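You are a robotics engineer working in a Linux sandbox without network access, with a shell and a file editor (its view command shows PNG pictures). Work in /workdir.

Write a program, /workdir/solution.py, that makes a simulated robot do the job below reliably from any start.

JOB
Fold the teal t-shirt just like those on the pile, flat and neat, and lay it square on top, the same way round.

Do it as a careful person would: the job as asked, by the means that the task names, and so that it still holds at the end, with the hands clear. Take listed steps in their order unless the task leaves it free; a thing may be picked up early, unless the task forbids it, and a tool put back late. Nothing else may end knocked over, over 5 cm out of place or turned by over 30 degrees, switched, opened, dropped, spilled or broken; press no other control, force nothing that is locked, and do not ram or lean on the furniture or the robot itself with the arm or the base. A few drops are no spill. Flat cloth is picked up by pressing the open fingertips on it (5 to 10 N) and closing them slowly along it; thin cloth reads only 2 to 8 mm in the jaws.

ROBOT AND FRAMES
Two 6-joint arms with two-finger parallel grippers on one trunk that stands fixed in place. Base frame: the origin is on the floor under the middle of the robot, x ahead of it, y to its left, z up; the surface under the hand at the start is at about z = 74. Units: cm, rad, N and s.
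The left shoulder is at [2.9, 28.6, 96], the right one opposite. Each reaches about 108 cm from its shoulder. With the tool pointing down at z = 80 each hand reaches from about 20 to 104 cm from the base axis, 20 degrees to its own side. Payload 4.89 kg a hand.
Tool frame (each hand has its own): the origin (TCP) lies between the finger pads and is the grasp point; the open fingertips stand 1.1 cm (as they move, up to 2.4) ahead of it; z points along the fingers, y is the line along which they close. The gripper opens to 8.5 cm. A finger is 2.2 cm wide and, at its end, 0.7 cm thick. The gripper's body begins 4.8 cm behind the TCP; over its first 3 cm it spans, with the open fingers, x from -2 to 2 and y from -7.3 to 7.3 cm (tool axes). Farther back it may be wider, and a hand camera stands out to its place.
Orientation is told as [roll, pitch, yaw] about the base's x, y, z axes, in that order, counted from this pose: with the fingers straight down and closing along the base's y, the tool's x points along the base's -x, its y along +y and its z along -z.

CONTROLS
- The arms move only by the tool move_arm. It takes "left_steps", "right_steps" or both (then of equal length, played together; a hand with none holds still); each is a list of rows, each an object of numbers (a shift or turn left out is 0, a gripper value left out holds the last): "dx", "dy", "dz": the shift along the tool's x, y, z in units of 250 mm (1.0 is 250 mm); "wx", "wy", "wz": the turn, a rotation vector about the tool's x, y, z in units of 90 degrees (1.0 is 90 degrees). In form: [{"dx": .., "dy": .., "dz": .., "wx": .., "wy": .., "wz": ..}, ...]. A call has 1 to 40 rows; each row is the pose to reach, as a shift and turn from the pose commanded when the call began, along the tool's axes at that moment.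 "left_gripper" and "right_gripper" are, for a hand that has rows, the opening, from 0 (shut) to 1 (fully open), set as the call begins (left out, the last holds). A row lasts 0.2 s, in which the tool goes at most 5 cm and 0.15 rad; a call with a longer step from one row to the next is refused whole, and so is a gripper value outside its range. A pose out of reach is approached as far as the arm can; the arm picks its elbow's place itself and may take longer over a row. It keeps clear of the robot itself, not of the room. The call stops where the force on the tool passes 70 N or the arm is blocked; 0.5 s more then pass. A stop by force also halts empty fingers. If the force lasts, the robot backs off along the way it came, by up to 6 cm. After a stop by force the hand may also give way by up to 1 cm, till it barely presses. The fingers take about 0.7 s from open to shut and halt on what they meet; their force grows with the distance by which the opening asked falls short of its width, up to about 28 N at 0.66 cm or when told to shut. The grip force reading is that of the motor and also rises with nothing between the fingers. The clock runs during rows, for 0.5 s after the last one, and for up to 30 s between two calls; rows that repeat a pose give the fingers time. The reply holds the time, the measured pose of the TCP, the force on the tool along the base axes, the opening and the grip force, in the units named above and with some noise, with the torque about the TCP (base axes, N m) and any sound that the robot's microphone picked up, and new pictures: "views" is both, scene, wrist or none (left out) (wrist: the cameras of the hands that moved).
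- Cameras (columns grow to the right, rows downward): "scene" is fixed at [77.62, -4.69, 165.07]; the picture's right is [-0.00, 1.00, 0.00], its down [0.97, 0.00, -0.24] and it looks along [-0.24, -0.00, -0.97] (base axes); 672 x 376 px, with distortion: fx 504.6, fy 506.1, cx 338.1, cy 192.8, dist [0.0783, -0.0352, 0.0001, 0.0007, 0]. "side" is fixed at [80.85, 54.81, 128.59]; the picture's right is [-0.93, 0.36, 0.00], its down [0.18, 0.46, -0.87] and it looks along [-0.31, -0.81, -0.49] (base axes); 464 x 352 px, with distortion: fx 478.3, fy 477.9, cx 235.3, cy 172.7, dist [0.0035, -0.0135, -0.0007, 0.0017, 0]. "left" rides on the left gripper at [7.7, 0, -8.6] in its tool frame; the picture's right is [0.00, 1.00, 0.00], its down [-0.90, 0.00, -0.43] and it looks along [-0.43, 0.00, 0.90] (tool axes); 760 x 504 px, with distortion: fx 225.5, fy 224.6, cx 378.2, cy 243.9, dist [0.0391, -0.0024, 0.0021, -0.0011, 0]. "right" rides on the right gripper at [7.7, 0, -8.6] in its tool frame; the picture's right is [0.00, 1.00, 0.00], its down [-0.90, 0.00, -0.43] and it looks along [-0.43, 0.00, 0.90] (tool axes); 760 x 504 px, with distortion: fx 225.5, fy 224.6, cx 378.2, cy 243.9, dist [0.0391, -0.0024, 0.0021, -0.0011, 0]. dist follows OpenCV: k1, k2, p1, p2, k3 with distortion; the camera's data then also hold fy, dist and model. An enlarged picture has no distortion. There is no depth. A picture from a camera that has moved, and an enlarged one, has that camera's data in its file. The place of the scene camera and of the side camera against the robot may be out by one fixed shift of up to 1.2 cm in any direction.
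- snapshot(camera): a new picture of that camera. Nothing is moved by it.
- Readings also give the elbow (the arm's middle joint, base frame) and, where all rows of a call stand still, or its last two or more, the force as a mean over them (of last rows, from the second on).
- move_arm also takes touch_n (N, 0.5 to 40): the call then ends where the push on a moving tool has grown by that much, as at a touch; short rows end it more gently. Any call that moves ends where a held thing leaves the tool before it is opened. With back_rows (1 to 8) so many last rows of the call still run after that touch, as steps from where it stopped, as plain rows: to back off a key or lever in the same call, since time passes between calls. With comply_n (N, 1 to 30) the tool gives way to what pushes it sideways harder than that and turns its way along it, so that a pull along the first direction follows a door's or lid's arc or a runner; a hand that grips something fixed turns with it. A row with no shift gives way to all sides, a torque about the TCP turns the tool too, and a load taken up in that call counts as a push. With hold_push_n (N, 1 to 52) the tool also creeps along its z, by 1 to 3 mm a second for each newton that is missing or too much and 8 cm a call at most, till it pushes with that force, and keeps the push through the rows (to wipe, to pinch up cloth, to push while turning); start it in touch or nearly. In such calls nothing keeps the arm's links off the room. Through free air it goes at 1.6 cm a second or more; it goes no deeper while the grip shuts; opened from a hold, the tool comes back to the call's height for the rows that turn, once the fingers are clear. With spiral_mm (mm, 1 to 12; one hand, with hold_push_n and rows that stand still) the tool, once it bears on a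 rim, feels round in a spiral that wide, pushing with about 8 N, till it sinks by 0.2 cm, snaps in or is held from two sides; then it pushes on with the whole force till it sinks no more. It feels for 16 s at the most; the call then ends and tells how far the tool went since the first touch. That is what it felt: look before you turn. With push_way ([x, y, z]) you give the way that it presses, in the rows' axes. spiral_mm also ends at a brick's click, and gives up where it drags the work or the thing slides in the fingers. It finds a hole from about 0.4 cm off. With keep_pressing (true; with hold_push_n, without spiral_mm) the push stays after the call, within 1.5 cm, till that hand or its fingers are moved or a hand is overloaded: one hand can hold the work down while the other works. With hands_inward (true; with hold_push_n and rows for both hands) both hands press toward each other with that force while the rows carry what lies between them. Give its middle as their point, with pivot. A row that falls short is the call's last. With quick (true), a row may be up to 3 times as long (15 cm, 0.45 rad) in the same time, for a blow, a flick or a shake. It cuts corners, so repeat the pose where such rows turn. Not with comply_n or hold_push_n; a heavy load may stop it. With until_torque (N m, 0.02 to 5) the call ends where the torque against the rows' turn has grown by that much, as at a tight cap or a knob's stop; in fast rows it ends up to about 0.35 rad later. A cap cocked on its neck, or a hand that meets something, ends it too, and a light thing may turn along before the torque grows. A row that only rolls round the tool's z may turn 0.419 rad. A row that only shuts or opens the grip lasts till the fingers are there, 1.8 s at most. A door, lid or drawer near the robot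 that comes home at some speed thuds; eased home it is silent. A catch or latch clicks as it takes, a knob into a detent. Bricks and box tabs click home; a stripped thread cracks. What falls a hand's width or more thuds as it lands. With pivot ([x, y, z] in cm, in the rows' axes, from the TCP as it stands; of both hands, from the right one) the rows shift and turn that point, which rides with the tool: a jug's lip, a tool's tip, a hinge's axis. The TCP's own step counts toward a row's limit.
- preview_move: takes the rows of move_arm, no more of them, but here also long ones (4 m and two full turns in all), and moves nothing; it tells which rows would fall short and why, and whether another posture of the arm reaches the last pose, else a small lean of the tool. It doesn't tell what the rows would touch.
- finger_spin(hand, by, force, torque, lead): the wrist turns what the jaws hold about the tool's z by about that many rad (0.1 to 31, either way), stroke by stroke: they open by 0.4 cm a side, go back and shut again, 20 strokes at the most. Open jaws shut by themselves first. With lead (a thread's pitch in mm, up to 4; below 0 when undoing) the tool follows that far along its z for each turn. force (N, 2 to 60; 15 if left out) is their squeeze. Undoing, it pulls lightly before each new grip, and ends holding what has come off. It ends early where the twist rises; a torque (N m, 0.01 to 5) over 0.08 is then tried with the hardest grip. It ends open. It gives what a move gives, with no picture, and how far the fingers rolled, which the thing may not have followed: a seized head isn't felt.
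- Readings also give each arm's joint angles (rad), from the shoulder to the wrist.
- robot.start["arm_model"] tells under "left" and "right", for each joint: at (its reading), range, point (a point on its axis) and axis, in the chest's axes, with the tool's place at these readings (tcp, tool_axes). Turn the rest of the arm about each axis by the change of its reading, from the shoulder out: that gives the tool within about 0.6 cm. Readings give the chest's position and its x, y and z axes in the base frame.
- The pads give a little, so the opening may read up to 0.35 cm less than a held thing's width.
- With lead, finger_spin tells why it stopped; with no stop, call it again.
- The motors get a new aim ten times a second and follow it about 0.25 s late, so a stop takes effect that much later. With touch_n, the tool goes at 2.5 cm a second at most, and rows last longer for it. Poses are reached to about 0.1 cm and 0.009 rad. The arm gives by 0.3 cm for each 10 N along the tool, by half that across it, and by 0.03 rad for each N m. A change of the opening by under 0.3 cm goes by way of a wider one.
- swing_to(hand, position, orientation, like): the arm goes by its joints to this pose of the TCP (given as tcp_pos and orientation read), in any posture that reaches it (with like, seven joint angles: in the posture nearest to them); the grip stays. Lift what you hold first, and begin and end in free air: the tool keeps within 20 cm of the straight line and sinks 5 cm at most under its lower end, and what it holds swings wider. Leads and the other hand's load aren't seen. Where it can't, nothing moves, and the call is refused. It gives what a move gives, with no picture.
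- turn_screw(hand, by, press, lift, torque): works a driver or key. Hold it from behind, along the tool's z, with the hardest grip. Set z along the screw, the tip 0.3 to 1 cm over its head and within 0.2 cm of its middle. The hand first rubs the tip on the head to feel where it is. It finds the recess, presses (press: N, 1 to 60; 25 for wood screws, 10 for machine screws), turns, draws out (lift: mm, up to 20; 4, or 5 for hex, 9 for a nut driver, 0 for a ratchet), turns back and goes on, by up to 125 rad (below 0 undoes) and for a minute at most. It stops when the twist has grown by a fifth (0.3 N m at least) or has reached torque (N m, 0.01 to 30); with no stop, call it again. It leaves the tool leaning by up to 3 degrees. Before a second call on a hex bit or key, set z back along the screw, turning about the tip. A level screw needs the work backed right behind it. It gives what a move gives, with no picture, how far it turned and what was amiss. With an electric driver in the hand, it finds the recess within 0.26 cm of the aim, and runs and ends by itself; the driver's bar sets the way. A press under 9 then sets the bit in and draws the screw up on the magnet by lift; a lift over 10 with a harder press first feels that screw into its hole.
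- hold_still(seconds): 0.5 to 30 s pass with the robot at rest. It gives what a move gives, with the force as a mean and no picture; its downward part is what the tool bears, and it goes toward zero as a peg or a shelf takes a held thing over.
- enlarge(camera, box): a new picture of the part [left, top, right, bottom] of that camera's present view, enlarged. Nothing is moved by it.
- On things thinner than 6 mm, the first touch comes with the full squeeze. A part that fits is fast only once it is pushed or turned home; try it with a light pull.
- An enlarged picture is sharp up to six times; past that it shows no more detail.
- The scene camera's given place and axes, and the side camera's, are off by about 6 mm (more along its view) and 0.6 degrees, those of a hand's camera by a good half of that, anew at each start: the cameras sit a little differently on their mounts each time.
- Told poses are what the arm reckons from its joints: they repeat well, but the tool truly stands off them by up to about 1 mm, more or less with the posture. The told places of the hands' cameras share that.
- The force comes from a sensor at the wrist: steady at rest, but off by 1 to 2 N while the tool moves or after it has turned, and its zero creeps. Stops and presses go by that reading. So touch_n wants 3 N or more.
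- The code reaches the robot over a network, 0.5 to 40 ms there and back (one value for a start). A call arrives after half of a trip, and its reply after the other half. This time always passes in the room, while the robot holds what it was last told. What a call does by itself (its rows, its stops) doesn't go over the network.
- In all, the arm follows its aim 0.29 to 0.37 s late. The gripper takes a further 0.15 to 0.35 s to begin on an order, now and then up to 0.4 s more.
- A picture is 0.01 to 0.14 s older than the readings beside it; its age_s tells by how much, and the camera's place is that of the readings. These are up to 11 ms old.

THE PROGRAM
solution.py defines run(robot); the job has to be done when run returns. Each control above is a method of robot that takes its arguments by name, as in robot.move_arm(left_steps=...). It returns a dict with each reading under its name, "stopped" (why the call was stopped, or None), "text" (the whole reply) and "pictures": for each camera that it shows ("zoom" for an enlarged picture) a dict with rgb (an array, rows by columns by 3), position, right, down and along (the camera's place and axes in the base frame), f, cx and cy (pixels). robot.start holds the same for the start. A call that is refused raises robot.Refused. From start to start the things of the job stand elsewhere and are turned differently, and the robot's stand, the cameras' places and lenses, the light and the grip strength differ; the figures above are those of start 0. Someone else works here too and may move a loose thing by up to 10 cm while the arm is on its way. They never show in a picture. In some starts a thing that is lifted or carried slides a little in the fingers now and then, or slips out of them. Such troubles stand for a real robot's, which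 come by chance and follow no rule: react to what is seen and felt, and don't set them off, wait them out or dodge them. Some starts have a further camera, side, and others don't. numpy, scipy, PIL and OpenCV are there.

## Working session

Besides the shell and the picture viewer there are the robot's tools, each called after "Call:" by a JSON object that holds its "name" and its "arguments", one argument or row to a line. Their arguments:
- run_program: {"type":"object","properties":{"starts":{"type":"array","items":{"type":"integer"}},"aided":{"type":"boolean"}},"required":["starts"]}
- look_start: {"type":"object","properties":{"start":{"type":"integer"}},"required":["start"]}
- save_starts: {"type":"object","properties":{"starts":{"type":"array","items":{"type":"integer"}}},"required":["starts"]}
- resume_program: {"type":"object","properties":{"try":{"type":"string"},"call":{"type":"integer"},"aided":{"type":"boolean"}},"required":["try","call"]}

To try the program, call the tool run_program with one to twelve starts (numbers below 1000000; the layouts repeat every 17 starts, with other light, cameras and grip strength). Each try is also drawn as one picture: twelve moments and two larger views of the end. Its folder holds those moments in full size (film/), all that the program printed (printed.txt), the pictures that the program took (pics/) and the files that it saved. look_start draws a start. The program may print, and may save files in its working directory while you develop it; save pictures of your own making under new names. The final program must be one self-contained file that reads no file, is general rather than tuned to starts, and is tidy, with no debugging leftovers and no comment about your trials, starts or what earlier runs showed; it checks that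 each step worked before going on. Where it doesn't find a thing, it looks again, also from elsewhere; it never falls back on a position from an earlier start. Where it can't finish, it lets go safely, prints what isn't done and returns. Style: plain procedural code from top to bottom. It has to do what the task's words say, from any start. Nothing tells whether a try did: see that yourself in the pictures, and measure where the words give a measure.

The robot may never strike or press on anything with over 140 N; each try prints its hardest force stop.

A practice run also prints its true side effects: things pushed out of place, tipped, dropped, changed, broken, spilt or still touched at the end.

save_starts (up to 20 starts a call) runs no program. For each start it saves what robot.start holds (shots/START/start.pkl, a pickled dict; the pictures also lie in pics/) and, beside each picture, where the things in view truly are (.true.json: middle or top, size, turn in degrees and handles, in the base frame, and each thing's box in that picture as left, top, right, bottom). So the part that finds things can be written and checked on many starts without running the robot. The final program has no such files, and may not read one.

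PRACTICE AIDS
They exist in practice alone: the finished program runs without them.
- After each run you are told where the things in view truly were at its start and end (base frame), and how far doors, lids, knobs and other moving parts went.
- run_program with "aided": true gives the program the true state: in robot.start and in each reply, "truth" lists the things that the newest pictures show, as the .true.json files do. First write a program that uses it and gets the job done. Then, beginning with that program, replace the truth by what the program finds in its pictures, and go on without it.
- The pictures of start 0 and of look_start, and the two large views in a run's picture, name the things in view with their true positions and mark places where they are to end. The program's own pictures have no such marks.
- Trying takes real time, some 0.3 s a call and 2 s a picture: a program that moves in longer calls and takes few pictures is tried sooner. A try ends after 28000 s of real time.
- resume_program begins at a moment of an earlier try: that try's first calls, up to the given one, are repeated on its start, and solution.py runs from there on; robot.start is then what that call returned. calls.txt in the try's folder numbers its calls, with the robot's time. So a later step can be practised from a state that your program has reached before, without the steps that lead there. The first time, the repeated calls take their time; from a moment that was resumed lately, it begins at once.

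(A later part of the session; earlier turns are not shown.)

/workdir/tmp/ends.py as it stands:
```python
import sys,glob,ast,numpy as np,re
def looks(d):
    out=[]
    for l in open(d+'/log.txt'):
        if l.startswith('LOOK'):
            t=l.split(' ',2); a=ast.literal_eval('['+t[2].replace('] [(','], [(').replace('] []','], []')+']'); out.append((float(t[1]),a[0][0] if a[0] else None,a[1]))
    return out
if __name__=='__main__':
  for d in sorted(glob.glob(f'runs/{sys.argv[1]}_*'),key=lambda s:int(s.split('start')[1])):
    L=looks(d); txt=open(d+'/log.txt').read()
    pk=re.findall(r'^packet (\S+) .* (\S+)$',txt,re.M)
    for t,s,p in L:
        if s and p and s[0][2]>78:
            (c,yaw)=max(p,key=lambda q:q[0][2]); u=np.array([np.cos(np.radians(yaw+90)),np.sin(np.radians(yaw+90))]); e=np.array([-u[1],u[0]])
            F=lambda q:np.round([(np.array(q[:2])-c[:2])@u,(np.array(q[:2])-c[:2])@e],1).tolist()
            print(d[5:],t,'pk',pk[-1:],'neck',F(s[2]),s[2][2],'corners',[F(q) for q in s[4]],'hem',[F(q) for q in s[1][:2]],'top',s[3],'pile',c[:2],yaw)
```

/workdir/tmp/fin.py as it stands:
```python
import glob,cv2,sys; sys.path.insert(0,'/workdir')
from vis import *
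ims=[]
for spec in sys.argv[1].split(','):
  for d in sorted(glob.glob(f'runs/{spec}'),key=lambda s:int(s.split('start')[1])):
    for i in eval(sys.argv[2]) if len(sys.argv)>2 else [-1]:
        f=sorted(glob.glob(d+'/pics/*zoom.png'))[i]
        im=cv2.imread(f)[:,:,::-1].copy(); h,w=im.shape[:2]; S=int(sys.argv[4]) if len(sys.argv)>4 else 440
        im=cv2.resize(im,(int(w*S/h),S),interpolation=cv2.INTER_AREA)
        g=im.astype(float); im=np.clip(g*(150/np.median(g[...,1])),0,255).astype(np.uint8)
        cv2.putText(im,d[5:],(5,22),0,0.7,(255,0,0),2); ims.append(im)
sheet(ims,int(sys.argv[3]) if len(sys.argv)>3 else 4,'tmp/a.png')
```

Call:
{"name": "run_program", "arguments": {
  "starts": [68,69,70,71,73,74,75,77,80,81,82,83],
  "aided": true
}}

```text
start 68: the program ran to its end; ended at 219 s after 83 calls; force stops 0; side effects: none; picture: runs/026_start68/film.png
truly, at the start (base frame, cm): teal t-shirt middle [74.3, -4.2, 76.2], its own corners (two of the hem, then the upper outer ends) [[79.4, -3.5, 74.5], [77.6, -4.4, 74.2], [70.5, 1.5, 74.1], [82.7, -12.0, 74.1]], the middle of its top edge [69.5, -8.6, 74.2], 23% lying open; folded teal t-shirt middle [74.4, 35.5, 77.1], turned -89.0 degrees; folded teal t-shirt middle [75.4, 35.9, 75.0], turned -91.0 degrees; shirt basket middle [75.5, -49.2, 77.0], turned -93.0 degrees
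truly, at the end (base frame, cm): teal t-shirt middle [73.1, 36.2, 79.2], its own corners (two of the hem, then the upper outer ends) [[80.2, 43.4, 78.6], [79.5, 32.5, 79.1], [77.3, 36.2, 79.0], [78.0, 33.4, 79.6]], the middle of its top edge [86.1, 35.8, 78.2], 32% lying open; folded teal t-shirt middle [74.4, 35.5, 77.1], turned -89.0 degrees; folded teal t-shirt middle [75.4, 35.9, 75.0], turned -91.0 degrees; shirt basket middle [75.5, -49.2, 77.0], turned -93.0 degrees
Done: the shirt lies folded on the pile.

start 69: the program ran to its end; ended at 247 s after 96 calls; force stops 0; side effects: none; picture: runs/026_start69/film.png
truly, at the start (base frame, cm): teal t-shirt middle [69.3, 5.8, 76.2], its own corners (two of the hem, then the upper outer ends) [[74.4, 6.5, 74.5], [72.6, 5.6, 74.2], [65.5, 11.5, 74.1], [77.7, -2.0, 74.1]], the middle of its top edge [64.5, 1.4, 74.2], 23% lying open; folded teal t-shirt middle [80.0, 44.5, 77.1], turned -68.0 degrees; folded teal t-shirt middle [80.8, 45.3, 75.0], turned -71.0 degrees; shirt basket middle [72.2, -39.6, 77.0], turned -80.0 degrees
truly, at the end (base frame, cm): teal t-shirt middle [79.0, 46.5, 79.3], its own corners (two of the hem, then the upper outer ends) [[81.3, 56.3, 78.7], [87.9, 46.1, 78.7], [79.6, 50.0, 79.1], [81.0, 51.8, 79.3]], the middle of its top edge [89.4, 53.0, 76.8], 31% lying open; shirt basket middle [72.2, -39.6, 77.0], turned -80.0 degrees
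Done: the shirt lies folded on the pile.

start 70: the program ran to its end; ended at 212 s after 86 calls; force stops 0; side effects: none; picture: runs/026_start70/film.png
truly, at the start (base frame, cm): teal t-shirt middle [69.3, 0.8, 76.2], its own corners (two of the hem, then the upper outer ends) [[74.4, 1.5, 74.5], [72.6, 0.6, 74.2], [65.5, 6.5, 74.1], [77.7, -7.0, 74.1]], the middle of its top edge [64.5, -3.6, 74.2], 23% lying open; folded teal t-shirt middle [61.9, 40.0, 77.1], turned -78.0 degrees; folded teal t-shirt middle [62.9, 41.2, 75.0], turned -81.0 degrees; shirt basket middle [74.1, -41.7, 77.0], turned -86.0 degrees
truly, at the end (base frame, cm): teal t-shirt middle [59.1, 40.1, 79.2], its own corners (two of the hem, then the upper outer ends) [[65.8, 47.6, 78.6], [66.1, 37.3, 79.3], [65.9, 36.0, 79.6], [64.1, 37.5, 80.3]], the middle of its top edge [71.5, 43.4, 78.3], 31% lying open; folded teal t-shirt middle [61.9, 40.0, 77.1], turned -78.0 degrees; folded teal t-shirt middle [62.9, 41.2, 75.0], turned -81.0 degrees; shirt basket middle [74.1, -41.7, 77.0], turned -86.0 degrees
Done: the shirt lies folded on the pile.

start 71: the program ran to its end; ended at 215 s after 83 calls; force stops 0; side effects: none; picture: runs/026_start71/film.png
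truly, at the start (base frame, cm): teal t-shirt middle [69.3, -4.2, 76.2], its own corners (two of the hem, then the upper outer ends) [[74.4, -3.5, 74.5], [72.6, -4.4, 74.2], [65.5, 1.5, 74.1], [77.7, -12.0, 74.1]], the middle of its top edge [64.5, -8.6, 74.2], 23% lying open; folded teal t-shirt middle [72.1, 29.9, 77.1], turned -121.0 degrees; folded teal t-shirt middle [73.0, 30.2, 75.0], turned -124.0 degrees; shirt basket middle [77.4, -48.0, 77.0], turned -110.0 degrees
truly, at the end (base frame, cm): teal t-shirt middle [70.4, 31.0, 79.3], its own corners (two of the hem, then the upper outer ends) [[79.5, 32.2, 79.3], [72.9, 23.1, 79.1], [73.6, 27.3, 79.3], [73.8, 30.8, 79.5]], the middle of its top edge [81.6, 25.5, 78.3], 31% lying open; folded teal t-shirt middle [72.1, 29.9, 77.1], turned -121.0 degrees; folded teal t-shirt middle [73.0, 30.2, 75.0], turned -124.0 degrees
Done: the shirt lies folded on the pile.

start 73: the program ran to its end; ended at 219 s after 83 calls; force stops 0; side effects: none; picture: runs/026_start73/film.png
truly, at the start (base frame, cm): teal t-shirt middle [69.3, 5.8, 76.2], its own corners (two of the hem, then the upper outer ends) [[74.4, 6.5, 74.5], [72.6, 5.6, 74.2], [65.5, 11.5, 74.1], [77.7, -2.0, 74.1]], the middle of its top edge [64.5, 1.4, 74.2], 23% lying open; folded teal t-shirt middle [68.2, 44.6, 77.1], turned -87.0 degrees; folded teal t-shirt middle [69.3, 45.2, 75.0], turned -89.0 degrees; shirt basket middle [69.6, -44.5, 77.0], turned -92.0 degrees
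truly, at the end (base frame, cm): teal t-shirt middle [66.9, 44.9, 79.2], its own corners (two of the hem, then the upper outer ends) [[73.3, 51.9, 78.7], [73.0, 39.8, 78.9], [71.3, 44.5, 78.7], [73.1, 41.8, 79.5]], the middle of its top edge [80.2, 46.1, 77.5], 33% lying open; folded teal t-shirt middle [68.2, 44.5, 77.1], turned -87.0 degrees; folded teal t-shirt middle [69.3, 45.1, 75.0], turned -89.0 degrees; shirt basket middle [69.6, -44.5, 77.0], turned -92.0 degrees
Done: the shirt lies folded on the pile.

start 74: the program ran to its end; ended at 209 s after 85 calls; force stops 0; side effects: none; picture: runs/026_start74/film.png
truly, at the start (base frame, cm): teal t-shirt middle [69.3, 5.8, 76.2], its own corners (two of the hem, then the upper outer ends) [[74.4, 6.5, 74.5], [72.6, 5.6, 74.2], [65.5, 11.5, 74.1], [77.7, -2.0, 74.1]], the middle of its top edge [64.5, 1.4, 74.2], 23% lying open; folded teal t-shirt middle [63.2, 35.1, 77.1], turned -81.0 degrees; folded teal t-shirt middle [64.3, 36.3, 75.0], turned -83.0 degrees; shirt basket middle [74.6, -36.7, 77.0], turned -66.0 degrees
truly, at the end (base frame, cm): teal t-shirt middle [61.1, 35.1, 79.3], its own corners (two of the hem, then the upper outer ends) [[67.5, 40.6, 78.9], [68.8, 33.2, 79.1], [62.5, 34.3, 78.8], [62.9, 36.4, 78.7]], the middle of its top edge [73.4, 36.9, 78.3], 30% lying open; folded teal t-shirt middle [62.9, 34.8, 77.1], turned -81.0 degrees; folded teal t-shirt middle [64.1, 35.9, 75.0], turned -84.0 degrees; shirt basket middle [74.6, -36.7, 77.0], turned -66.0 degrees
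Done: the shirt lies folded on the pile.

start 75: the program ran to its end; ended at 211 s after 83 calls; force stops 0; side effects: none; picture: runs/026_start75/film.png
truly, at the start (base frame, cm): teal t-shirt middle [74.3, 5.8, 76.2], its own corners (two of the hem, then the upper outer ends) [[79.4, 6.5, 74.5], [77.6, 5.6, 74.2], [70.5, 11.5, 74.1], [82.7, -2.0, 74.1]], the middle of its top edge [69.5, 1.4, 74.2], 23% lying open; folded teal t-shirt middle [66.6, 40.9, 77.1], turned -114.0 degrees; folded teal t-shirt middle [67.5, 41.3, 75.0], turned -117.0 degrees
truly, at the end (base frame, cm): teal t-shirt middle [65.6, 42.4, 79.3], its own corners (two of the hem, then the upper outer ends) [[74.0, 45.7, 80.2], [70.2, 35.4, 79.1], [65.9, 36.3, 79.0], [67.8, 39.3, 80.2]], the middle of its top edge [77.4, 38.8, 78.3], 31% lying open; folded teal t-shirt middle [66.5, 40.8, 77.1], turned -114.0 degrees; folded teal t-shirt middle [67.4, 41.3, 75.0], turned -117.0 degrees; shirt basket middle [74.9, -41.3, 77.0], turned -82.0 degrees
Done: the shirt lies folded on the pile.

start 77: the program ran to its end; ended at 217 s after 86 calls; force stops 0; side effects: none; picture: runs/026_start77/film.png
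truly, at the start (base frame, cm): teal t-shirt middle [69.3, 5.8, 76.2], its own corners (two of the hem, then the upper outer ends) [[74.4, 6.5, 74.5], [72.6, 5.6, 74.2], [65.5, 11.5, 74.1], [77.7, -2.0, 74.1]], the middle of its top edge [64.5, 1.4, 74.2], 23% lying open; folded teal t-shirt middle [77.8, 37.1, 77.1], turned -110.0 degrees; shirt basket middle [72.6, -37.9, 77.0], turned -70.0 degrees; folded teal t-shirt middle [78.7, 37.4, 75.0], turned -113.0 degrees
truly, at the end (base frame, cm): teal t-shirt middle [76.3, 38.4, 79.2], its own corners (two of the hem, then the upper outer ends) [[85.3, 41.8, 78.6], [81.5, 32.0, 79.1], [81.0, 40.0, 79.1], [81.0, 33.4, 79.5]], the middle of its top edge [88.1, 34.4, 78.3], 31% lying open; shirt basket middle [72.6, -37.9, 77.0], turned -70.0 degrees; folded teal t-shirt middle [77.8, 37.1, 77.1], turned -110.0 degrees; folded teal t-shirt middle [78.7, 37.4, 75.0], turned -113.0 degrees
Done: the shirt lies folded on the pile.

start 80: the program ran to its end; ended at 216 s after 84 calls; force stops 0; side effects: none; picture: runs/026_start80/film.png
truly, at the start (base frame, cm): teal t-shirt middle [69.3, 0.8, 76.2], its own corners (two of the hem, then the upper outer ends) [[74.4, 1.5, 74.5], [72.6, 0.6, 74.2], [65.5, 6.5, 74.1], [77.7, -7.0, 74.1]], the middle of its top edge [64.5, -3.6, 74.2], 23% lying open; folded teal t-shirt middle [70.5, 28.4, 77.1], turned -73.0 degrees; folded teal t-shirt middle [71.5, 29.5, 75.0], turned -75.0 degrees
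truly, at the end (base frame, cm): teal t-shirt middle [68.6, 27.4, 79.3], its own corners (two of the hem, then the upper outer ends) [[74.3, 34.8, 78.6], [76.1, 25.6, 79.1], [70.1, 27.1, 78.7], [75.3, 26.5, 79.7]], the middle of its top edge [80.7, 30.8, 78.3], 32% lying open; folded teal t-shirt middle [70.5, 28.4, 77.1], turned -73.0 degrees; folded teal t-shirt middle [71.5, 29.5, 75.0], turned -75.0 degrees
Done: the shirt lies folded on the pile.

start 81: the program ran to its end; ended at 211 s after 84 calls; force stops 0; side effects: none; picture: runs/026_start81/film.png
truly, at the start (base frame, cm): teal t-shirt middle [69.3, 5.8, 76.2], its own corners (two of the hem, then the upper outer ends) [[74.4, 6.5, 74.5], [72.6, 5.6, 74.2], [65.5, 11.5, 74.1], [77.7, -2.0, 74.1]], the middle of its top edge [64.5, 1.4, 74.2], 23% lying open; folded teal t-shirt middle [60.9, 33.8, 77.1], turned -105.0 degrees; folded teal t-shirt middle [61.8, 33.8, 75.0], turned -107.0 degrees; shirt basket middle [78.9, -39.3, 77.0], turned -81.0 degrees
truly, at the end (base frame, cm): teal t-shirt middle [58.2, 33.9, 79.3], its own corners (two of the hem, then the upper outer ends) [[67.5, 37.3, 78.9], [63.1, 27.6, 79.2], [58.5, 30.4, 78.6], [62.8, 29.6, 80.1]], the middle of its top edge [70.6, 31.9, 78.3], 32% lying open; folded teal t-shirt middle [60.9, 33.8, 77.1], turned -105.0 degrees; folded teal t-shirt middle [61.8, 33.8, 75.0], turned -107.0 degrees; shirt basket middle [78.9, -39.3, 77.0], turned -81.0 degrees
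Done: the shirt lies folded on the pile.

start 82: the program ran to its end; ended at 231 s after 89 calls; force stops 0; side effects: none; picture: runs/026_start82/film.png
truly, at the start (base frame, cm): teal t-shirt middle [69.3, 5.8, 76.2], its own corners (two of the hem, then the upper outer ends) [[74.4, 6.5, 74.5], [72.6, 5.6, 74.2], [65.5, 11.5, 74.1], [77.7, -2.0, 74.1]], the middle of its top edge [64.5, 1.4, 74.2], 23% lying open; folded teal t-shirt middle [57.2, 50.2, 77.1], turned -90.0 degrees; folded teal t-shirt middle [58.2, 50.5, 75.0], turned -93.0 degrees; shirt basket middle [78.7, -45.0, 77.0], turned -90.0 degrees
truly, at the end (base frame, cm): teal t-shirt middle [55.7, 49.3, 79.3], its own corners (two of the hem, then the upper outer ends) [[64.9, 54.9, 78.3], [63.3, 45.4, 78.5], [56.8, 49.9, 78.7], [58.1, 47.6, 79.4]], the middle of its top edge [68.1, 50.9, 78.3], 30% lying open; folded teal t-shirt middle [57.2, 50.2, 77.1], turned -90.0 degrees; folded teal t-shirt middle [58.2, 50.5, 75.0], turned -93.0 degrees
Done: the shirt lies folded on the pile.

start 83: the program ran to its end; ended at 213 s after 89 calls; force stops 0; side effects: none; picture: runs/026_start83/film.png
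truly, at the start (base frame, cm): teal t-shirt middle [69.3, 5.8, 76.2], its own corners (two of the hem, then the upper outer ends) [[74.4, 6.5, 74.5], [72.6, 5.6, 74.2], [65.5, 11.5, 74.1], [77.7, -2.0, 74.1]], the middle of its top edge [64.5, 1.4, 74.2], 23% lying open; folded teal t-shirt middle [57.3, 48.7, 77.1], turned -100.0 degrees; folded teal t-shirt middle [58.3, 48.5, 75.0], turned -103.0 degrees; shirt basket middle [70.7, -39.8, 77.0], turned -75.0 degrees
truly, at the end (base frame, cm): teal t-shirt middle [59.4, 48.4, 79.2], its own corners (two of the hem, then the upper outer ends) [[67.0, 55.1, 78.4], [63.8, 44.0, 78.4], [62.4, 49.3, 78.7], [64.1, 44.4, 79.9]], the middle of its top edge [69.6, 46.5, 74.8], 30% lying open; folded teal t-shirt middle [57.3, 48.7, 77.1], turned -100.0 degrees; folded teal t-shirt middle [58.3, 48.5, 75.0], turned -103.0 degrees; shirt basket middle [70.7, -39.8, 77.0], turned -75.0 degrees
Done: the shirt lies folded on the pile.
```

```bash
cd /workdir; python3 tmp/ends.py 026 | awk '{k=$1; if(k!=p){if(l)print l; print} ; p=k; l=$0} END{print l}' | cut -c5-230; python3 tmp/trace.py 026; grep -H "END\|LEAN" runs/026_*/log.txt | sed 's/runs.026_//;s/.log.txt//' | cut -c1-230; python3 tmp/fin.py '026_*' '[-2]' 4 400; cp tmp/a.png tmp/b.png;  python3 tmp/fin.py '026_*' '[-1]' 4 300
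```

```text
start68 191.1 pk [('23.33', '19.43')] neck [11.7, -0.0] 78.2 corners [[-11.6, 9.3], [-10.0, -8.7], [11.1, -8.6], [9.7, 10.1]] hem [[5.9, 7.7], [5.0, -3.1]] top 82.0 pile [74.4, 35.5] -89.0
start68 215.4 pk [('23.33', '19.43')] neck [11.7, 0.1] 78.2 corners [[-11.8, 9.4], [-10.0, -8.8], [11.1, -8.6], [9.7, 10.1]] hem [[5.9, 7.8], [5.0, -3.1]] top 81.7 pile [74.4, 35.5] -89.0
start69 203.9 pk [('23.11', '18.98')] neck [11.9, 0.6] 77.6 corners [[-10.4, 10.1], [-10.7, -8.0], [11.3, -7.9], [10.7, 9.3]] hem [[6.3, 7.7], [6.3, -4.3]] top 81.3 pile [69.0, 39.5] -66.0
start69 242.8 pk [('23.11', '18.98')] neck [12.0, 0.4] 76.8 corners [[-9.6, 10.4], [-10.3, -7.6], [11.6, -8.1], [11.5, 9.1]] hem [[7.3, 7.7], [6.8, -4.4]] top 81.1 pile [79.8, 45.8] -55.0
start70 184.9 pk [('23.17', '19.35')] neck [10.1, 1.3] 78.3 corners [[-11.1, 10.2], [-12.5, -8.2], [9.7, -7.6], [8.7, 10.3]] hem [[5.4, 6.6], [3.6, -3.4]] top 81.9 pile [61.9, 40.0] -78.0
start70 208.4 pk [('23.17', '19.35')] neck [10.1, 1.3] 78.3 corners [[-11.7, 10.0], [-12.7, -8.2], [9.7, -7.6], [8.7, 10.3]] hem [[5.4, 6.6], [3.5, -3.5]] top 81.3 pile [61.9, 40.0] -78.0
start71 187.0 pk [('23.68', '18.63')] neck [10.4, 1.2] 78.3 corners [[-11.6, -8.5], [9.8, -8.7], [9.7, 9.1], [-11.0, 9.5]] hem [[5.1, 5.7], [4.1, -5.5]] top 81.9 pile [72.1, 29.9] -121.0
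start71 211.5 pk [('23.68', '18.63')] neck [10.4, 1.1] 78.3 corners [[-11.8, -8.6], [9.8, -8.8], [9.8, 9.0], [-11.1, 9.5]] hem [[5.2, 5.8], [4.2, -5.4]] top 81.4 pile [72.1, 29.9] -121.0
start73 190.1 pk [('24.21', '19.37')] neck [12.1, 1.0] 77.5 corners [[-10.4, 9.7], [-10.6, -9.2], [11.5, -8.1], [11.1, 9.8]] hem [[5.5, 7.1], [4.5, -4.9]] top 81.7 pile [68.2, 44.5] -87.0
start73 215.2 pk [('24.21', '19.37')] neck [12.1, 1.0] 77.5 corners [[-10.5, 9.7], [-10.7, -9.3], [11.5, -8.0], [11.1, 9.9]] hem [[5.5, 7.1], [4.5, -4.9]] top 81.4 pile [68.2, 44.5] -87.0
start74 182.1 pk [('22.51', '18.37')] neck [10.7, 0.4] 78.3 corners [[-11.3, 9.5], [-11.4, -7.8], [10.2, -8.6], [9.0, 10.1]] hem [[5.2, 4.9], [5.5, -2.6]] top 82.1 pile [62.9, 34.8] -81.0
start74 205.8 pk [('22.51', '18.37')] neck [10.7, 0.4] 78.3 corners [[-11.4, 9.6], [-11.5, -7.9], [10.2, -8.5], [9.1, 10.2]] hem [[5.5, 5.0], [5.6, -2.5]] top 81.1 pile [62.9, 34.8] -81.0
start75 183.6 pk [('22.84', '18.47')] neck [10.8, 2.5] 78.3 corners [[-10.4, -8.3], [10.8, -7.3], [8.7, 10.4], [-11.8, 9.1]] hem [[4.9, 7.5], [5.5, -3.3]] top 81.7 pile [66.5, 40.8] -114.0
start75 207.1 pk [('22.84', '18.47')] neck [10.8, 2.6] 78.3 corners [[-10.6, -8.2], [10.9, -7.3], [8.7, 10.4], [-11.9, 9.1]] hem [[4.9, 7.5], [5.6, -3.4]] top 81.2 pile [66.5, 40.8] -114.0
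start77 189.1 pk [('22.72', '19.02')] neck [10.6, 1.0] 78.3 corners [[-10.7, -8.5], [9.7, -8.8], [8.7, 10.8], [-11.9, 8.7]] hem [[5.4, 7.0], [5.2, -3.5]] top 81.6 pile [77.8, 37.1] -110.0
start77 213.6 pk [('22.72', '19.02')] neck [10.6, 1.0] 78.3 corners [[-11.1, -8.5], [9.7, -8.8], [8.7, 10.8], [-12.0, 8.6]] hem [[5.4, 7.0], [5.2, -3.5]] top 81.1 pile [77.8, 37.1] -110.0
start80 187.7 pk [('22.85', '19.07')] neck [10.5, -0.7] 78.3 corners [[-11.6, 8.7], [-11.2, -9.5], [9.8, -9.6], [9.7, 8.2]] hem [[5.5, 4.9], [4.4, -4.4]] top 81.8 pile [70.5, 28.4] -73.0
start80 212.0 pk [('22.85', '19.07')] neck [10.5, -0.7] 78.3 corners [[-11.6, 8.7], [-11.4, -9.6], [9.9, -9.5], [9.8, 8.3]] hem [[5.5, 5.0], [4.5, -4.3]] top 81.3 pile [70.5, 28.4] -73.0
start81 185.0 pk [('22.84', '19.01')] neck [9.9, 0.7] 78.3 corners [[-12.0, -9.6], [9.5, -9.2], [7.3, 9.8], [-11.6, 9.1]] hem [[5.5, 5.1], [3.7, -5.4]] top 81.5 pile [60.9, 33.8] -105.0
start81 208.2 pk [('22.84', '19.01')] neck [9.9, 0.7] 78.3 corners [[-12.2, -9.8], [9.5, -9.2], [7.3, 9.8], [-11.7, 9.2]] hem [[5.5, 5.1], [3.7, -5.4]] top 81.1 pile [60.9, 33.8] -105.0
start82 203.5 pk [('22.2', '17.87')] neck [10.9, 0.7] 78.3 corners [[-11.2, 6.9], [-10.6, -9.9], [9.8, -9.2], [10.3, 8.7]] hem [[7.7, 4.7], [6.1, -4.8]] top 81.9 pile [57.2, 50.2] -90.0
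start82 227.3 pk [('22.2', '17.87')] neck [10.9, 0.7] 78.3 corners [[-11.3, 7.0], [-11.0, -9.9], [9.8, -9.3], [10.2, 8.7]] hem [[7.7, 4.7], [6.1, -4.8]] top 81.4 pile [57.2, 50.2] -90.0
start83 185.8 pk [('23.56', '20.51')] neck [12.7, -0.1] 74.9 corners [[-7.6, -9.2], [11.5, -9.6], [11.6, 9.7], [-6.5, 8.9]] hem [[8.4, 8.0], [7.2, -3.5]] top 82.4 pile [57.3, 48.7] -100.0
start83 209.0 pk [('23.56', '20.51')] neck [12.5, -0.0] 74.8 corners [[-7.3, -9.9], [12.5, -8.7], [11.8, 9.6], [-7.5, 9.0]] hem [[8.4, 8.0], [7.2, -3.5]] top 81.2 pile [57.3, 48.7] -100.0
026_start68 pile err [-0.1, 0.4] 0.7 | packet edge ang 4.6 neck -0.5 21.5 nearmid -0.9 | hang [[11.3, 0.7, 93.5], [12.0, -0.8, 81.0]] | end [11.7, -0.0]
026_start69 pile err [0.0, 0.0] 0.7 | packet edge ang -0.3 neck 0.2 21.7 nearmid 0.7 | hang [[11.9, 0.8, 93.2], [14.5, 0.2, 80.7]] | end [11.9, 0.6]
026_start70 pile err [-0.4, 0.3] 0.6 | packet edge ang 6.0 neck 0.7 22.2 nearmid 0.6 | hang [[11.1, 0.7, 94.0], [13.8, 1.5, 81.9]] | end [10.1, 1.3]
026_start71 pile err [-0.0, -0.1] 0.5 | packet edge ang 4.3 neck 0.9 21.7 nearmid 0.4 | hang [[11.9, 0.0, 94.6], [14.3, 0.7, 82.5]] | end [10.4, 1.2]
026_start73 pile err [0.4, 0.4] 0.7 | packet edge ang 1.9 neck 1.2 23.0 nearmid 1.0 | hang [[12.3, 0.7, 94.4], [12.7, 0.7, 81.1]] | end [12.1, 0.9]
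026_start74 pile err [0.4, 0.6] 1.0 | packet edge ang -0.6 neck -0.3 21.8 nearmid 0.0 | hang [[11.5, 0.9, 93.7], [13.9, 1.6, 81.9]] | end [10.4, 0.2]
026_start75 pile err [-0.4, 0.3] 0.5 | packet edge ang 2.6 neck 0.1 21.6 nearmid 0.1 | hang [[11.5, 0.8, 93.4], [13.5, 1.3, 81.5]] | end [10.8, 2.4]
026_start77 pile err [-0.1, 0.2] 0.7 | packet edge ang 0.3 neck 0.1 21.7 nearmid 0.2 | hang [[11.0, 0.7, 93.7], [11.9, 0.2, 81.6]] | end [10.6, 1.0]
026_start80 pile err [-0.3, -0.2] 0.6 | packet edge ang 4.2 neck 0.2 21.4 nearmid 0.1 | hang [[11.1, -0.2, 93.9], [14.2, -1.1, 81.7]] | end [10.5, -0.7]
026_start81 pile err [-0.4, -0.4] 0.9 | packet edge ang 7.1 neck -0.4 21.0 nearmid -2.4 | hang [[10.9, -0.4, 94.2], [12.3, 0.2, 82.1]] | end [9.9, 0.7]
026_start82 pile err [-0.0, -0.5] 0.8 | packet edge ang -4.6 neck 1.0 21.0 nearmid -0.2 | hang [[11.1, -0.7, 93.2], [13.4, 0.1, 81.2]] | end [10.9, 0.7]
026_start83 pile err [-0.1, 0.3] 0.0 | packet edge ang -2.5 neck -0.7 22.0 nearmid -1.6 | hang [[11.9, 0.3, 94.2], [14.7, -0.2, 81.5]] | end [12.7, -0.1]
start68:LEAN 0.8
start68:END [1.63, 1.87] [0.27, 2.98] [0.45, -0.08] 0.02
start68:END [1.61, 1.83] [0.1, 2.96] [0.51, -0.15] -0.0
start69:LEAN 0.8
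start69:END [1.26, 2.2] [0.19, 2.42] [0.48, 0.51] -0.02
start69:END [1.34, 2.12] [0.17, 3.03] [1.83, 0.03] 0.16
start69:END [1.4, 2.14] [0.22, 2.95] [1.86, 0.04] 0.16
start70:LEAN 0.35
start70:END [1.33, 2.14] [0.46, 2.09] [0.72, -1.06] 0.05
start70:END [1.31, 2.2] [0.53, 1.82] [0.72, -1.06] 0.04
start71:LEAN 0.8
start71:END [2.09, 1.43] [1.1, 2.66] [-0.44, -0.95] 0.04
start71:END [2.07, 1.67] [1.01, 2.43] [-0.38, -0.96] 0.03
start73:LEAN 0.8
start73:END [1.42, 2.34] [0.61, 3.04] [0.35, -0.03] 0.04
start73:END [1.47, 2.41] [0.54, 3.07] [0.35, -0.06] 0.03
start74:LEAN 0.8
start74:END [1.21, 0.97] [0.02, 2.18] [0.28, -0.64] 0.02
start74:END [1.18, 1.14] [0.08, 2.08] [0.29, -0.7] 0.02
start75:LEAN 0.8
start75:END [2.19, 1.31] [1.1, 2.62] [0.56, -0.49] 0.12
start75:END [2.1, 1.49] [1.12, 2.49] [0.48, -0.58] 0.13
start77:LEAN 0.35
start77:END [1.86, 1.65] [-0.04, 2.04] [0.67, -0.63] 0.04
start77:END [1.85, 1.77] [0.06, 2.05] [0.58, -0.71] 0.04
start80:LEAN 0.8
start80:END [1.53, 1.71] [0.39, 2.51] [-0.21, -0.82] -0.01
start80:END [1.7, 1.73] [0.24, 2.43] [-0.22, -0.94] -0.01
start81:LEAN 0.8
start81:END [2.23, 1.91] [1.32, 2.08] [-0.54, -1.12] 0.07
start81:END [2.3, 2.08] [1.4, 2.08] [-0.61, -1.22] 0.08
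start82:LEAN 0.35
start82:END [1.03, 1.31] [1.18, 2.02] [-0.61, -0.3] -0.01
start82:END [1.04, 1.52] [1.17, 1.79] [-0.61, -0.2] -0.02
start83:LEAN 1.1
start83:END [2.41, 0.59] [0.38, 2.99] [-0.19, 0.77] -0.02
start83:END [2.4, 0.55] [0.33, 3.33] [-0.24, 0.6] -0.02
```

View /workdir/tmp/b.png

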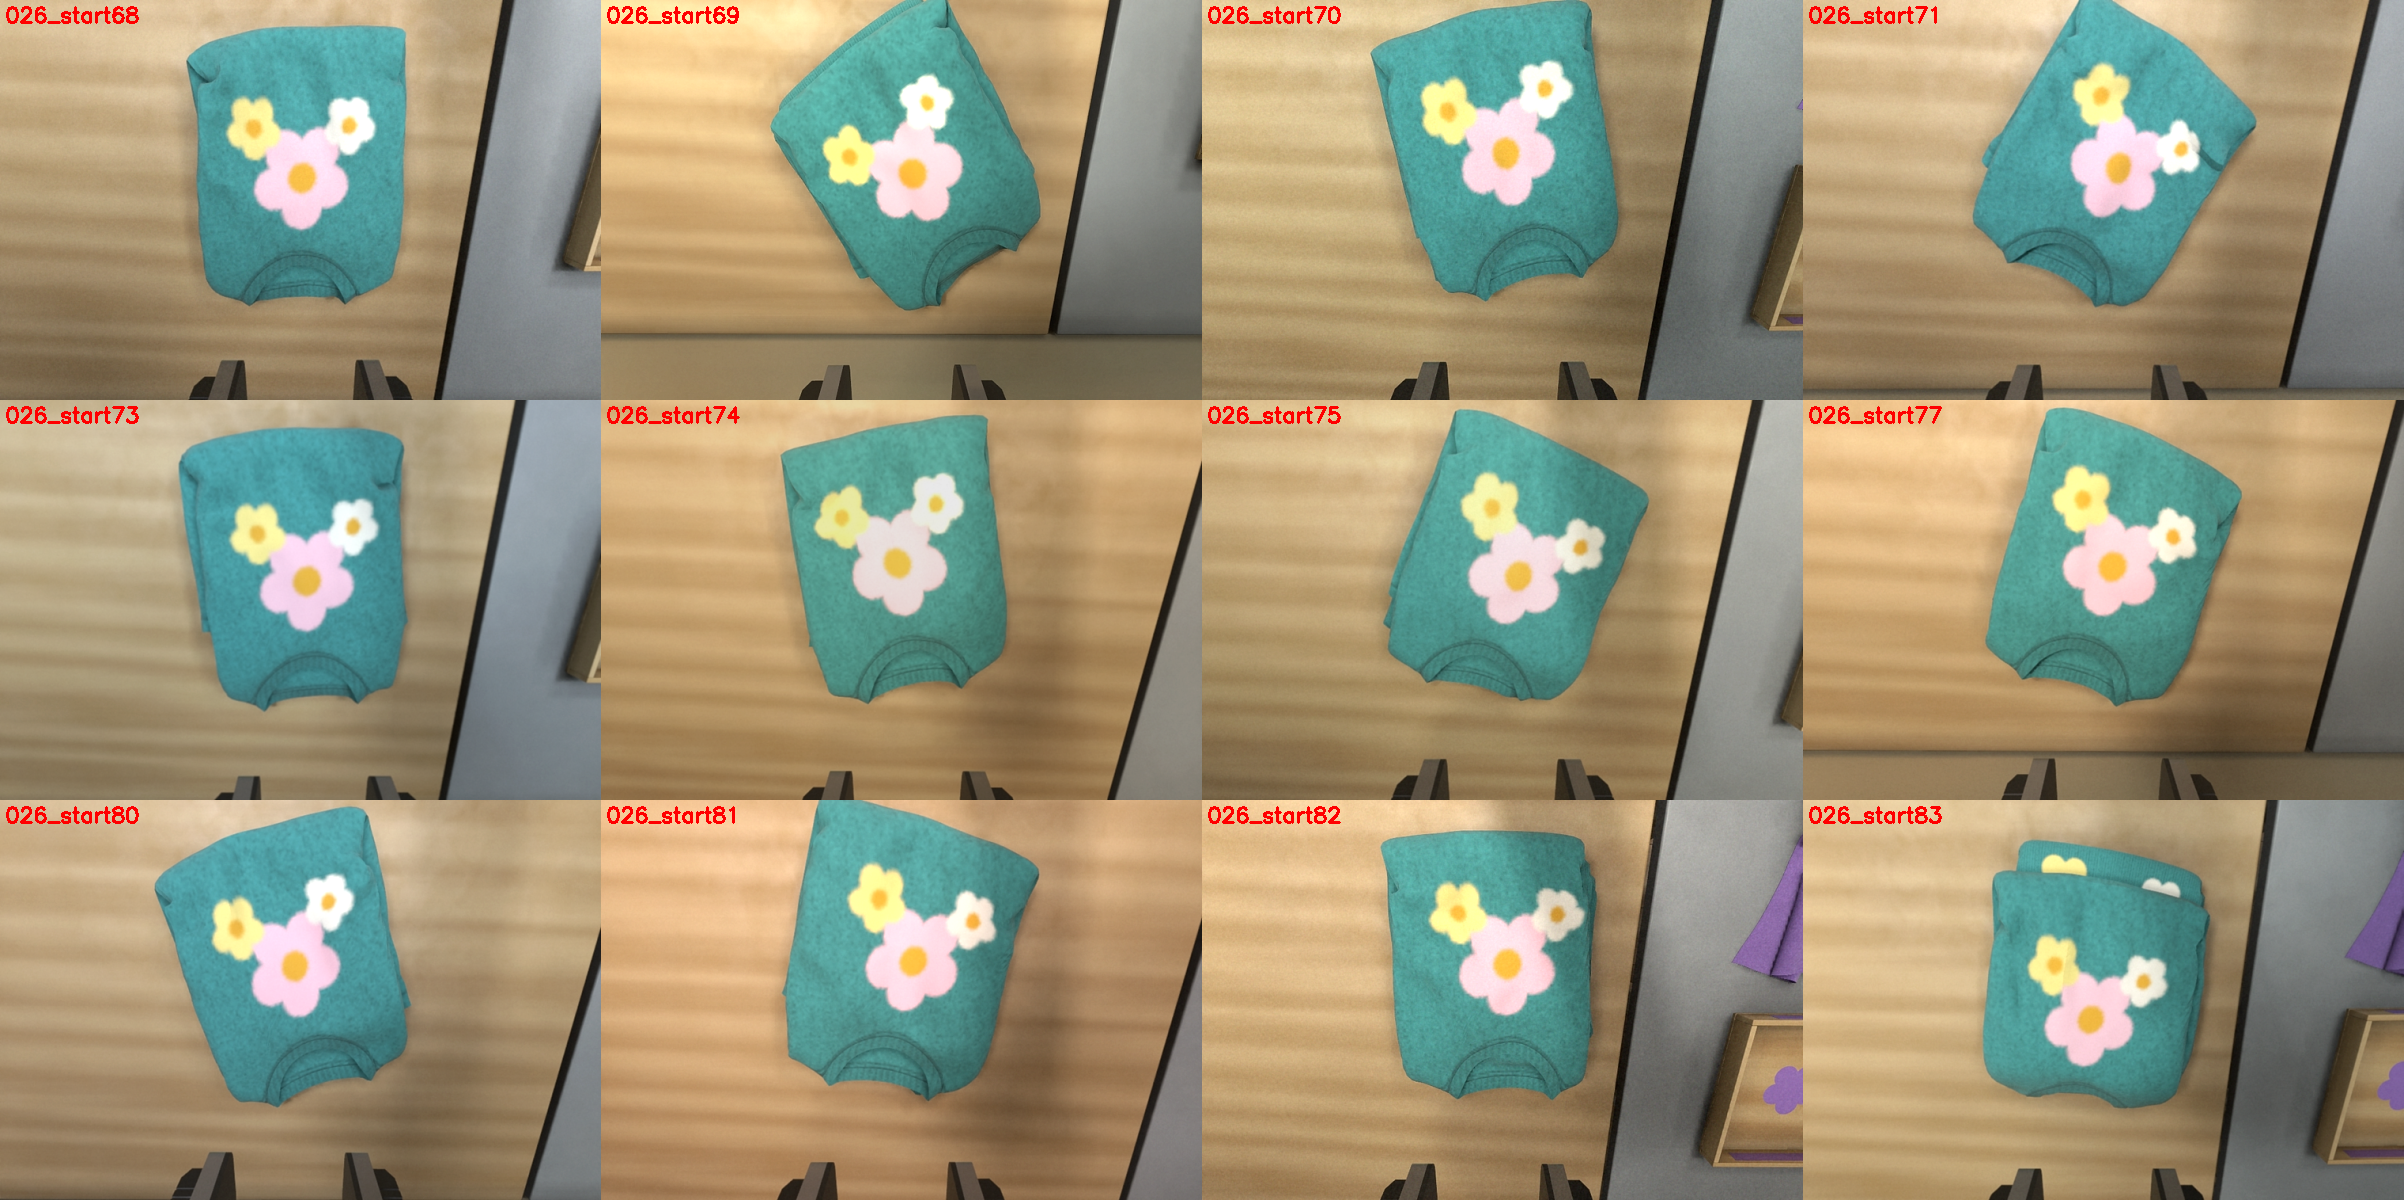

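View /workdir/tmp/a.png

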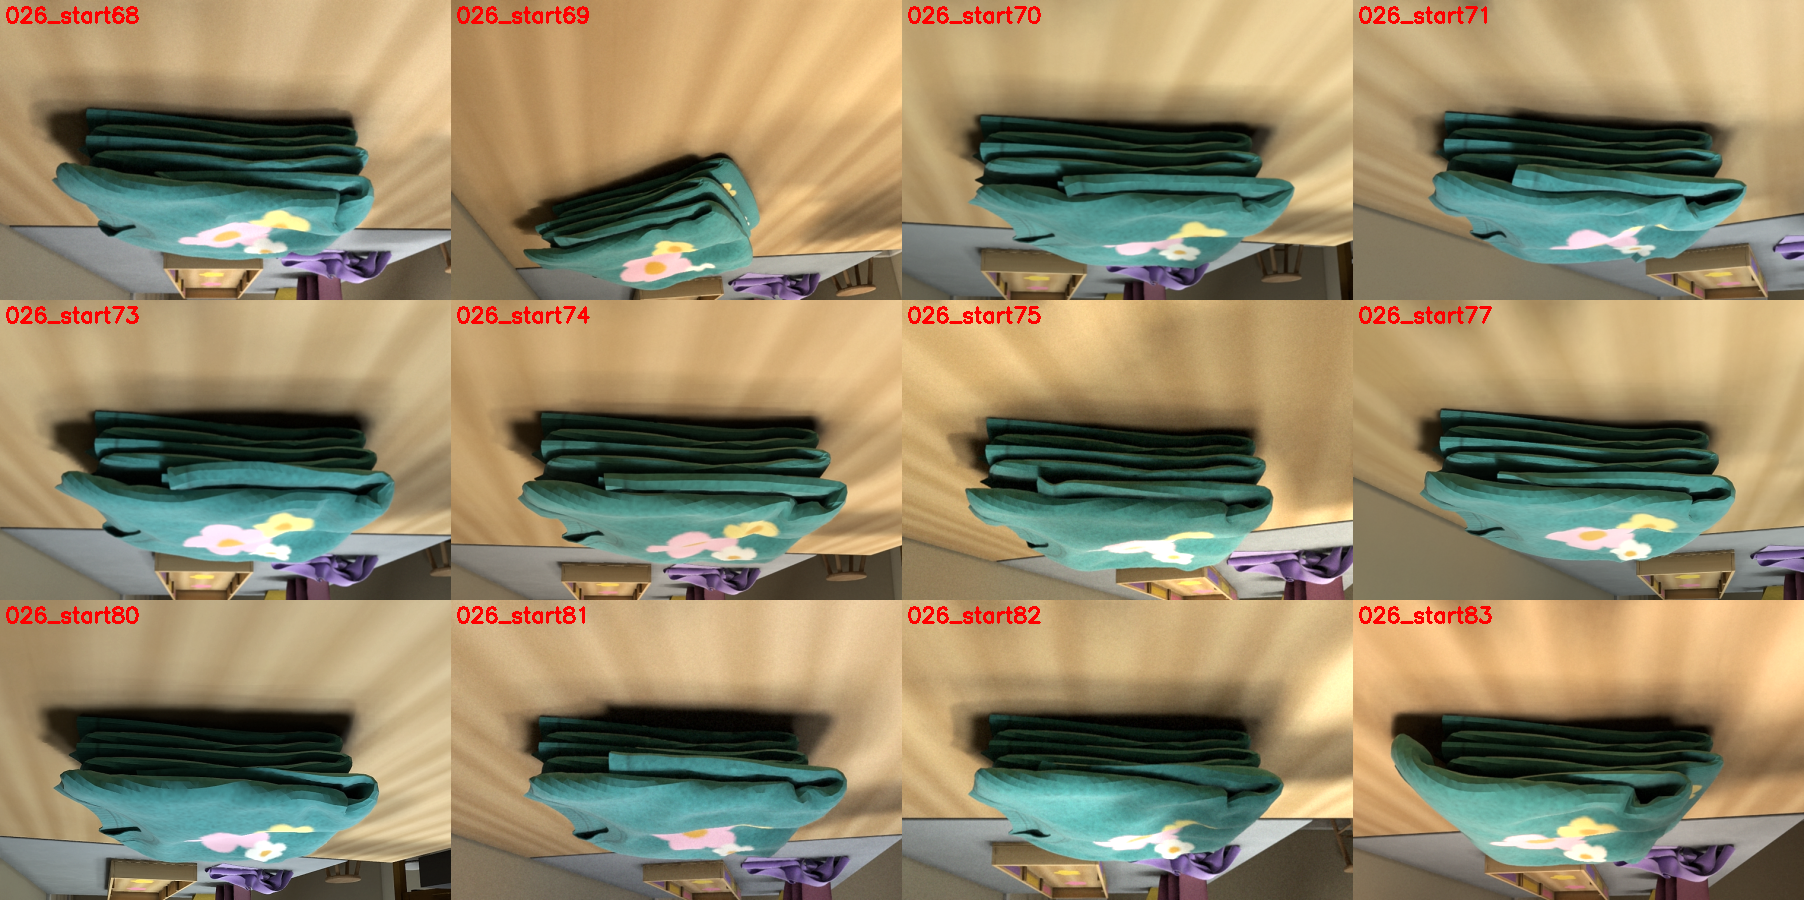

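```bash
cd /workdir; awk '/^END/{c++} c==1' runs/026_start69/log.txt | cut -c1-160 | head -7; grep -A8 "^HANG" runs/026_start83/log.txt | cut -c1-220; python3 - <<E
import sys; sys.path.insert(0,'tmp')
from ends import looks
last=None
for t,s,p in looks('runs/026_start69'):
    if p and p!=last: print(t,p); last=p
E
ls runs/026_start69/film; tail -22 runs/026_start69/calls.txt | cut -c1-150; cat kin.py | head -40; python3 tmp/fin.py '026_start69,025_start52' '[-4,-3,-1]' 3 500
```

```text
END [1.26, 2.2] [0.19, 2.42] [0.48, 0.51] -0.02
t=206.1  ('l', [54.77, 33.22, 86.94], [1.9, -0.2, 0.6], 3.53, 0.0)
t=207.7  ('l', [54.78, 33.17, 82.94], [2.0, -0.4, 0.6], 8.51, 0.1)
t=212.1  ('l', [67.47, 39.04, 75.88], [2.0, -0.5, 3.4], 8.6, 0.0)
t=213.4  ('l', [67.34, 38.97, 86.88], [2.1, 0.2, 0.1], 8.51, 0.1)
t=215.9  ('l', [83.66, 45.19, 110.43], [1.4, 0.0, 0.9], 3.47, 0.0)
LOOK 215.9 [[[79.0, 46.5, 79.4], [[81.3, 56.2, 78.7], [87.9, 46.1, 78.8], [79.6, 50.0, 79.3], [80.9, 51.8, 79.5]], [89.5, 53.0, 76.8], 81.3, [[66.0, 48.8, 79.3]
HANG 10.17 -8.27 23.33 [[[69.1, 46.9, 94.2], [71.7, 46.0, 81.5]]]
PREVIEW {'stopped': None, 'text': 'every row is in reach', 'every row is in reach': ''}
LEAN 1.1
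t=173.8  right hand out of reach, approached as far as the arm can: row 10 (row 10: the arm would meet the other arm; short by 0.4 cm and 0.0 rad) ('l', [54.65, 57.76, 85.56], [4.2, -3.3, 0.0], 0.64, 41.5) ('r', [51.86, 
t=175.2  ('l', [54.65, 57.79, 85.65], [4.7, 0.0, -0.8], 2.52, 0.2) ('r', [51.88, 41.57, 85.87], [1.6, 1.3, -5.5], 2.52, 0.0)
t=176.0  right hand out of reach, approached as far as the arm can: row 1 (row 1: the arm would meet the other arm; short by 4.0 cm and 0.052 rad) ('l', [51.2, 59.05, 84.19], [5.0, -0.4, -1.1], 2.52, 0.0) ('r', [51.91, 4
t=177.4  right hand out of reach, approached as far as the arm can: row 1 (row 1: the arm would meet the other arm; short by 2.0 cm and 0.0 rad) ('r', [51.75, 41.54, 85.96], [1.6, 1.0, -5.5], 3.52, 0.1)
t=178.6  ('r', [56.77, 36.48, 93.94], [1.3, 0.7, -6.0], 3.52, 0.1)
t=182.6  ('r', [44.93, -36.07, 104.27], [-0.8, 0.0, 0.0], 3.52, 0.0)
10.6 [([80.0, 44.5, 77.1], -68.0), ([80.8, 45.3, 75.0], -71.0)]
164.5 [([69.0, 39.5, 77.1], -66.0), ([69.7, 40.1, 75.0], -68.0)]
203.9 [([69.0, 39.5, 77.1], -66.0), ([69.7, 40.0, 75.0], -68.0)]
215.9 [([79.8, 45.8, 77.1], -55.0), ([78.3, 45.6, 75.0], -57.0)]
00_0s.png
01_21s.png
02_35s.png
03_57s.png
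04_78s.png
05_95s.png
06_107s.png
07_128s.png
08_156s.png
09_192s.png
10_216s.png
11_247s.png
75 196.3 s move_arm
76 200.2 s move_arm
77 203.9 s move_arm
78 203.9 s enlarge
79 206.1 s move_arm
80 207.7 s move_arm
81 212.1 s move_arm
82 213.4 s move_arm
83 215.9 s move_arm
84 215.9 s enlarge
85 216.9 s move_arm
86 218.6 s move_arm
87 227.3 s move_arm
88 232.2 s move_arm
89 234.6 s move_arm
90 234.6 s enlarge
91 237.2 s move_arm
92 241.0 s move_arm
93 241.9 s move_arm
94 242.8 s move_arm
95 242.9 s enlarge
96 247.0 s move_arm
import numpy as np, pickle
from scipy.spatial.transform import Rotation as Rot
from scipy.optimize import least_squares
AM=pickle.load(open('/workdir/shots/0/start.pkl','rb'))['arm_model']
J=[0,1,3,4,5,6]
DOWN=np.diag([-1.,1,-1])
def ori(yaw=0,pitch=0,roll=0): return Rot.from_euler('xyz',[roll,pitch,yaw]).as_matrix()@DOWN
def fk(h,q):
    m=AM[h]; R=np.eye(3); t=np.zeros(3); pts=[]
    for j,a in zip(J,q):
        p=np.array(m['point'][j]); pts.append(R@p+t+[0,0,96])
        r=Rot.from_rotvec(np.array(m['axis'][j])*(a-m['at'][j])).as_matrix()
        t=t+R@(p-r@p); R=R@r
    return R@np.array(m['tcp'])+t+[0,0,96], R@np.array(m['tool_axes']).T, pts
def ik(h,p,R,q0=None):
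    m=AM[h]
    if q0 is None: q0=np.array(m['at'])[J]
    rg=np.array(m['range'])[J]
    def f(q):
        a,b,_=fk(h,q); return np.r_[a-p,30*Rot.from_matrix(b.T@R).as_rotvec()]
    s=least_squares(f,np.clip(q0,rg[:,0]+1e-3,rg[:,1]-1e-3),bounds=(rg[:,0],rg[:,1]),max_nfev=40)
    return s.x,np.linalg.norm(s.fun)
def follow(h,poses,q=None,n=6,show=True):
    if q is None: q=np.array(AM[h]['at'])[J]
    for p,R in poses:
        p=np.array(p,float); a,b,_=fk(h,q); w=Rot.from_matrix(b.T@R).as_rotvec(); worst=0
        for t in np.arange(1,n+1)/n:
            q,e=ik(h,a+(p-a)*t,b@Rot.from_rotvec(w*t).as_matrix(),q); worst=max(worst,e)
        pts=fk(h,q)[2]
        if show: print(h,p,'q',q.round(2),'err %.1f worst %.1f'%(e,worst),'elbow',pts[2].round(),'w1',pts[3].round(),'w2',pts[4].round())
    return q
def frame(z,x):
    z=np.array(z,float);z/=np.linalg.norm(z);x=np.array(x,float);x-=z*(x@z);x/=np.linalg.norm(x)
    return np.stack([x,np.cross(z,x),z],1)
```

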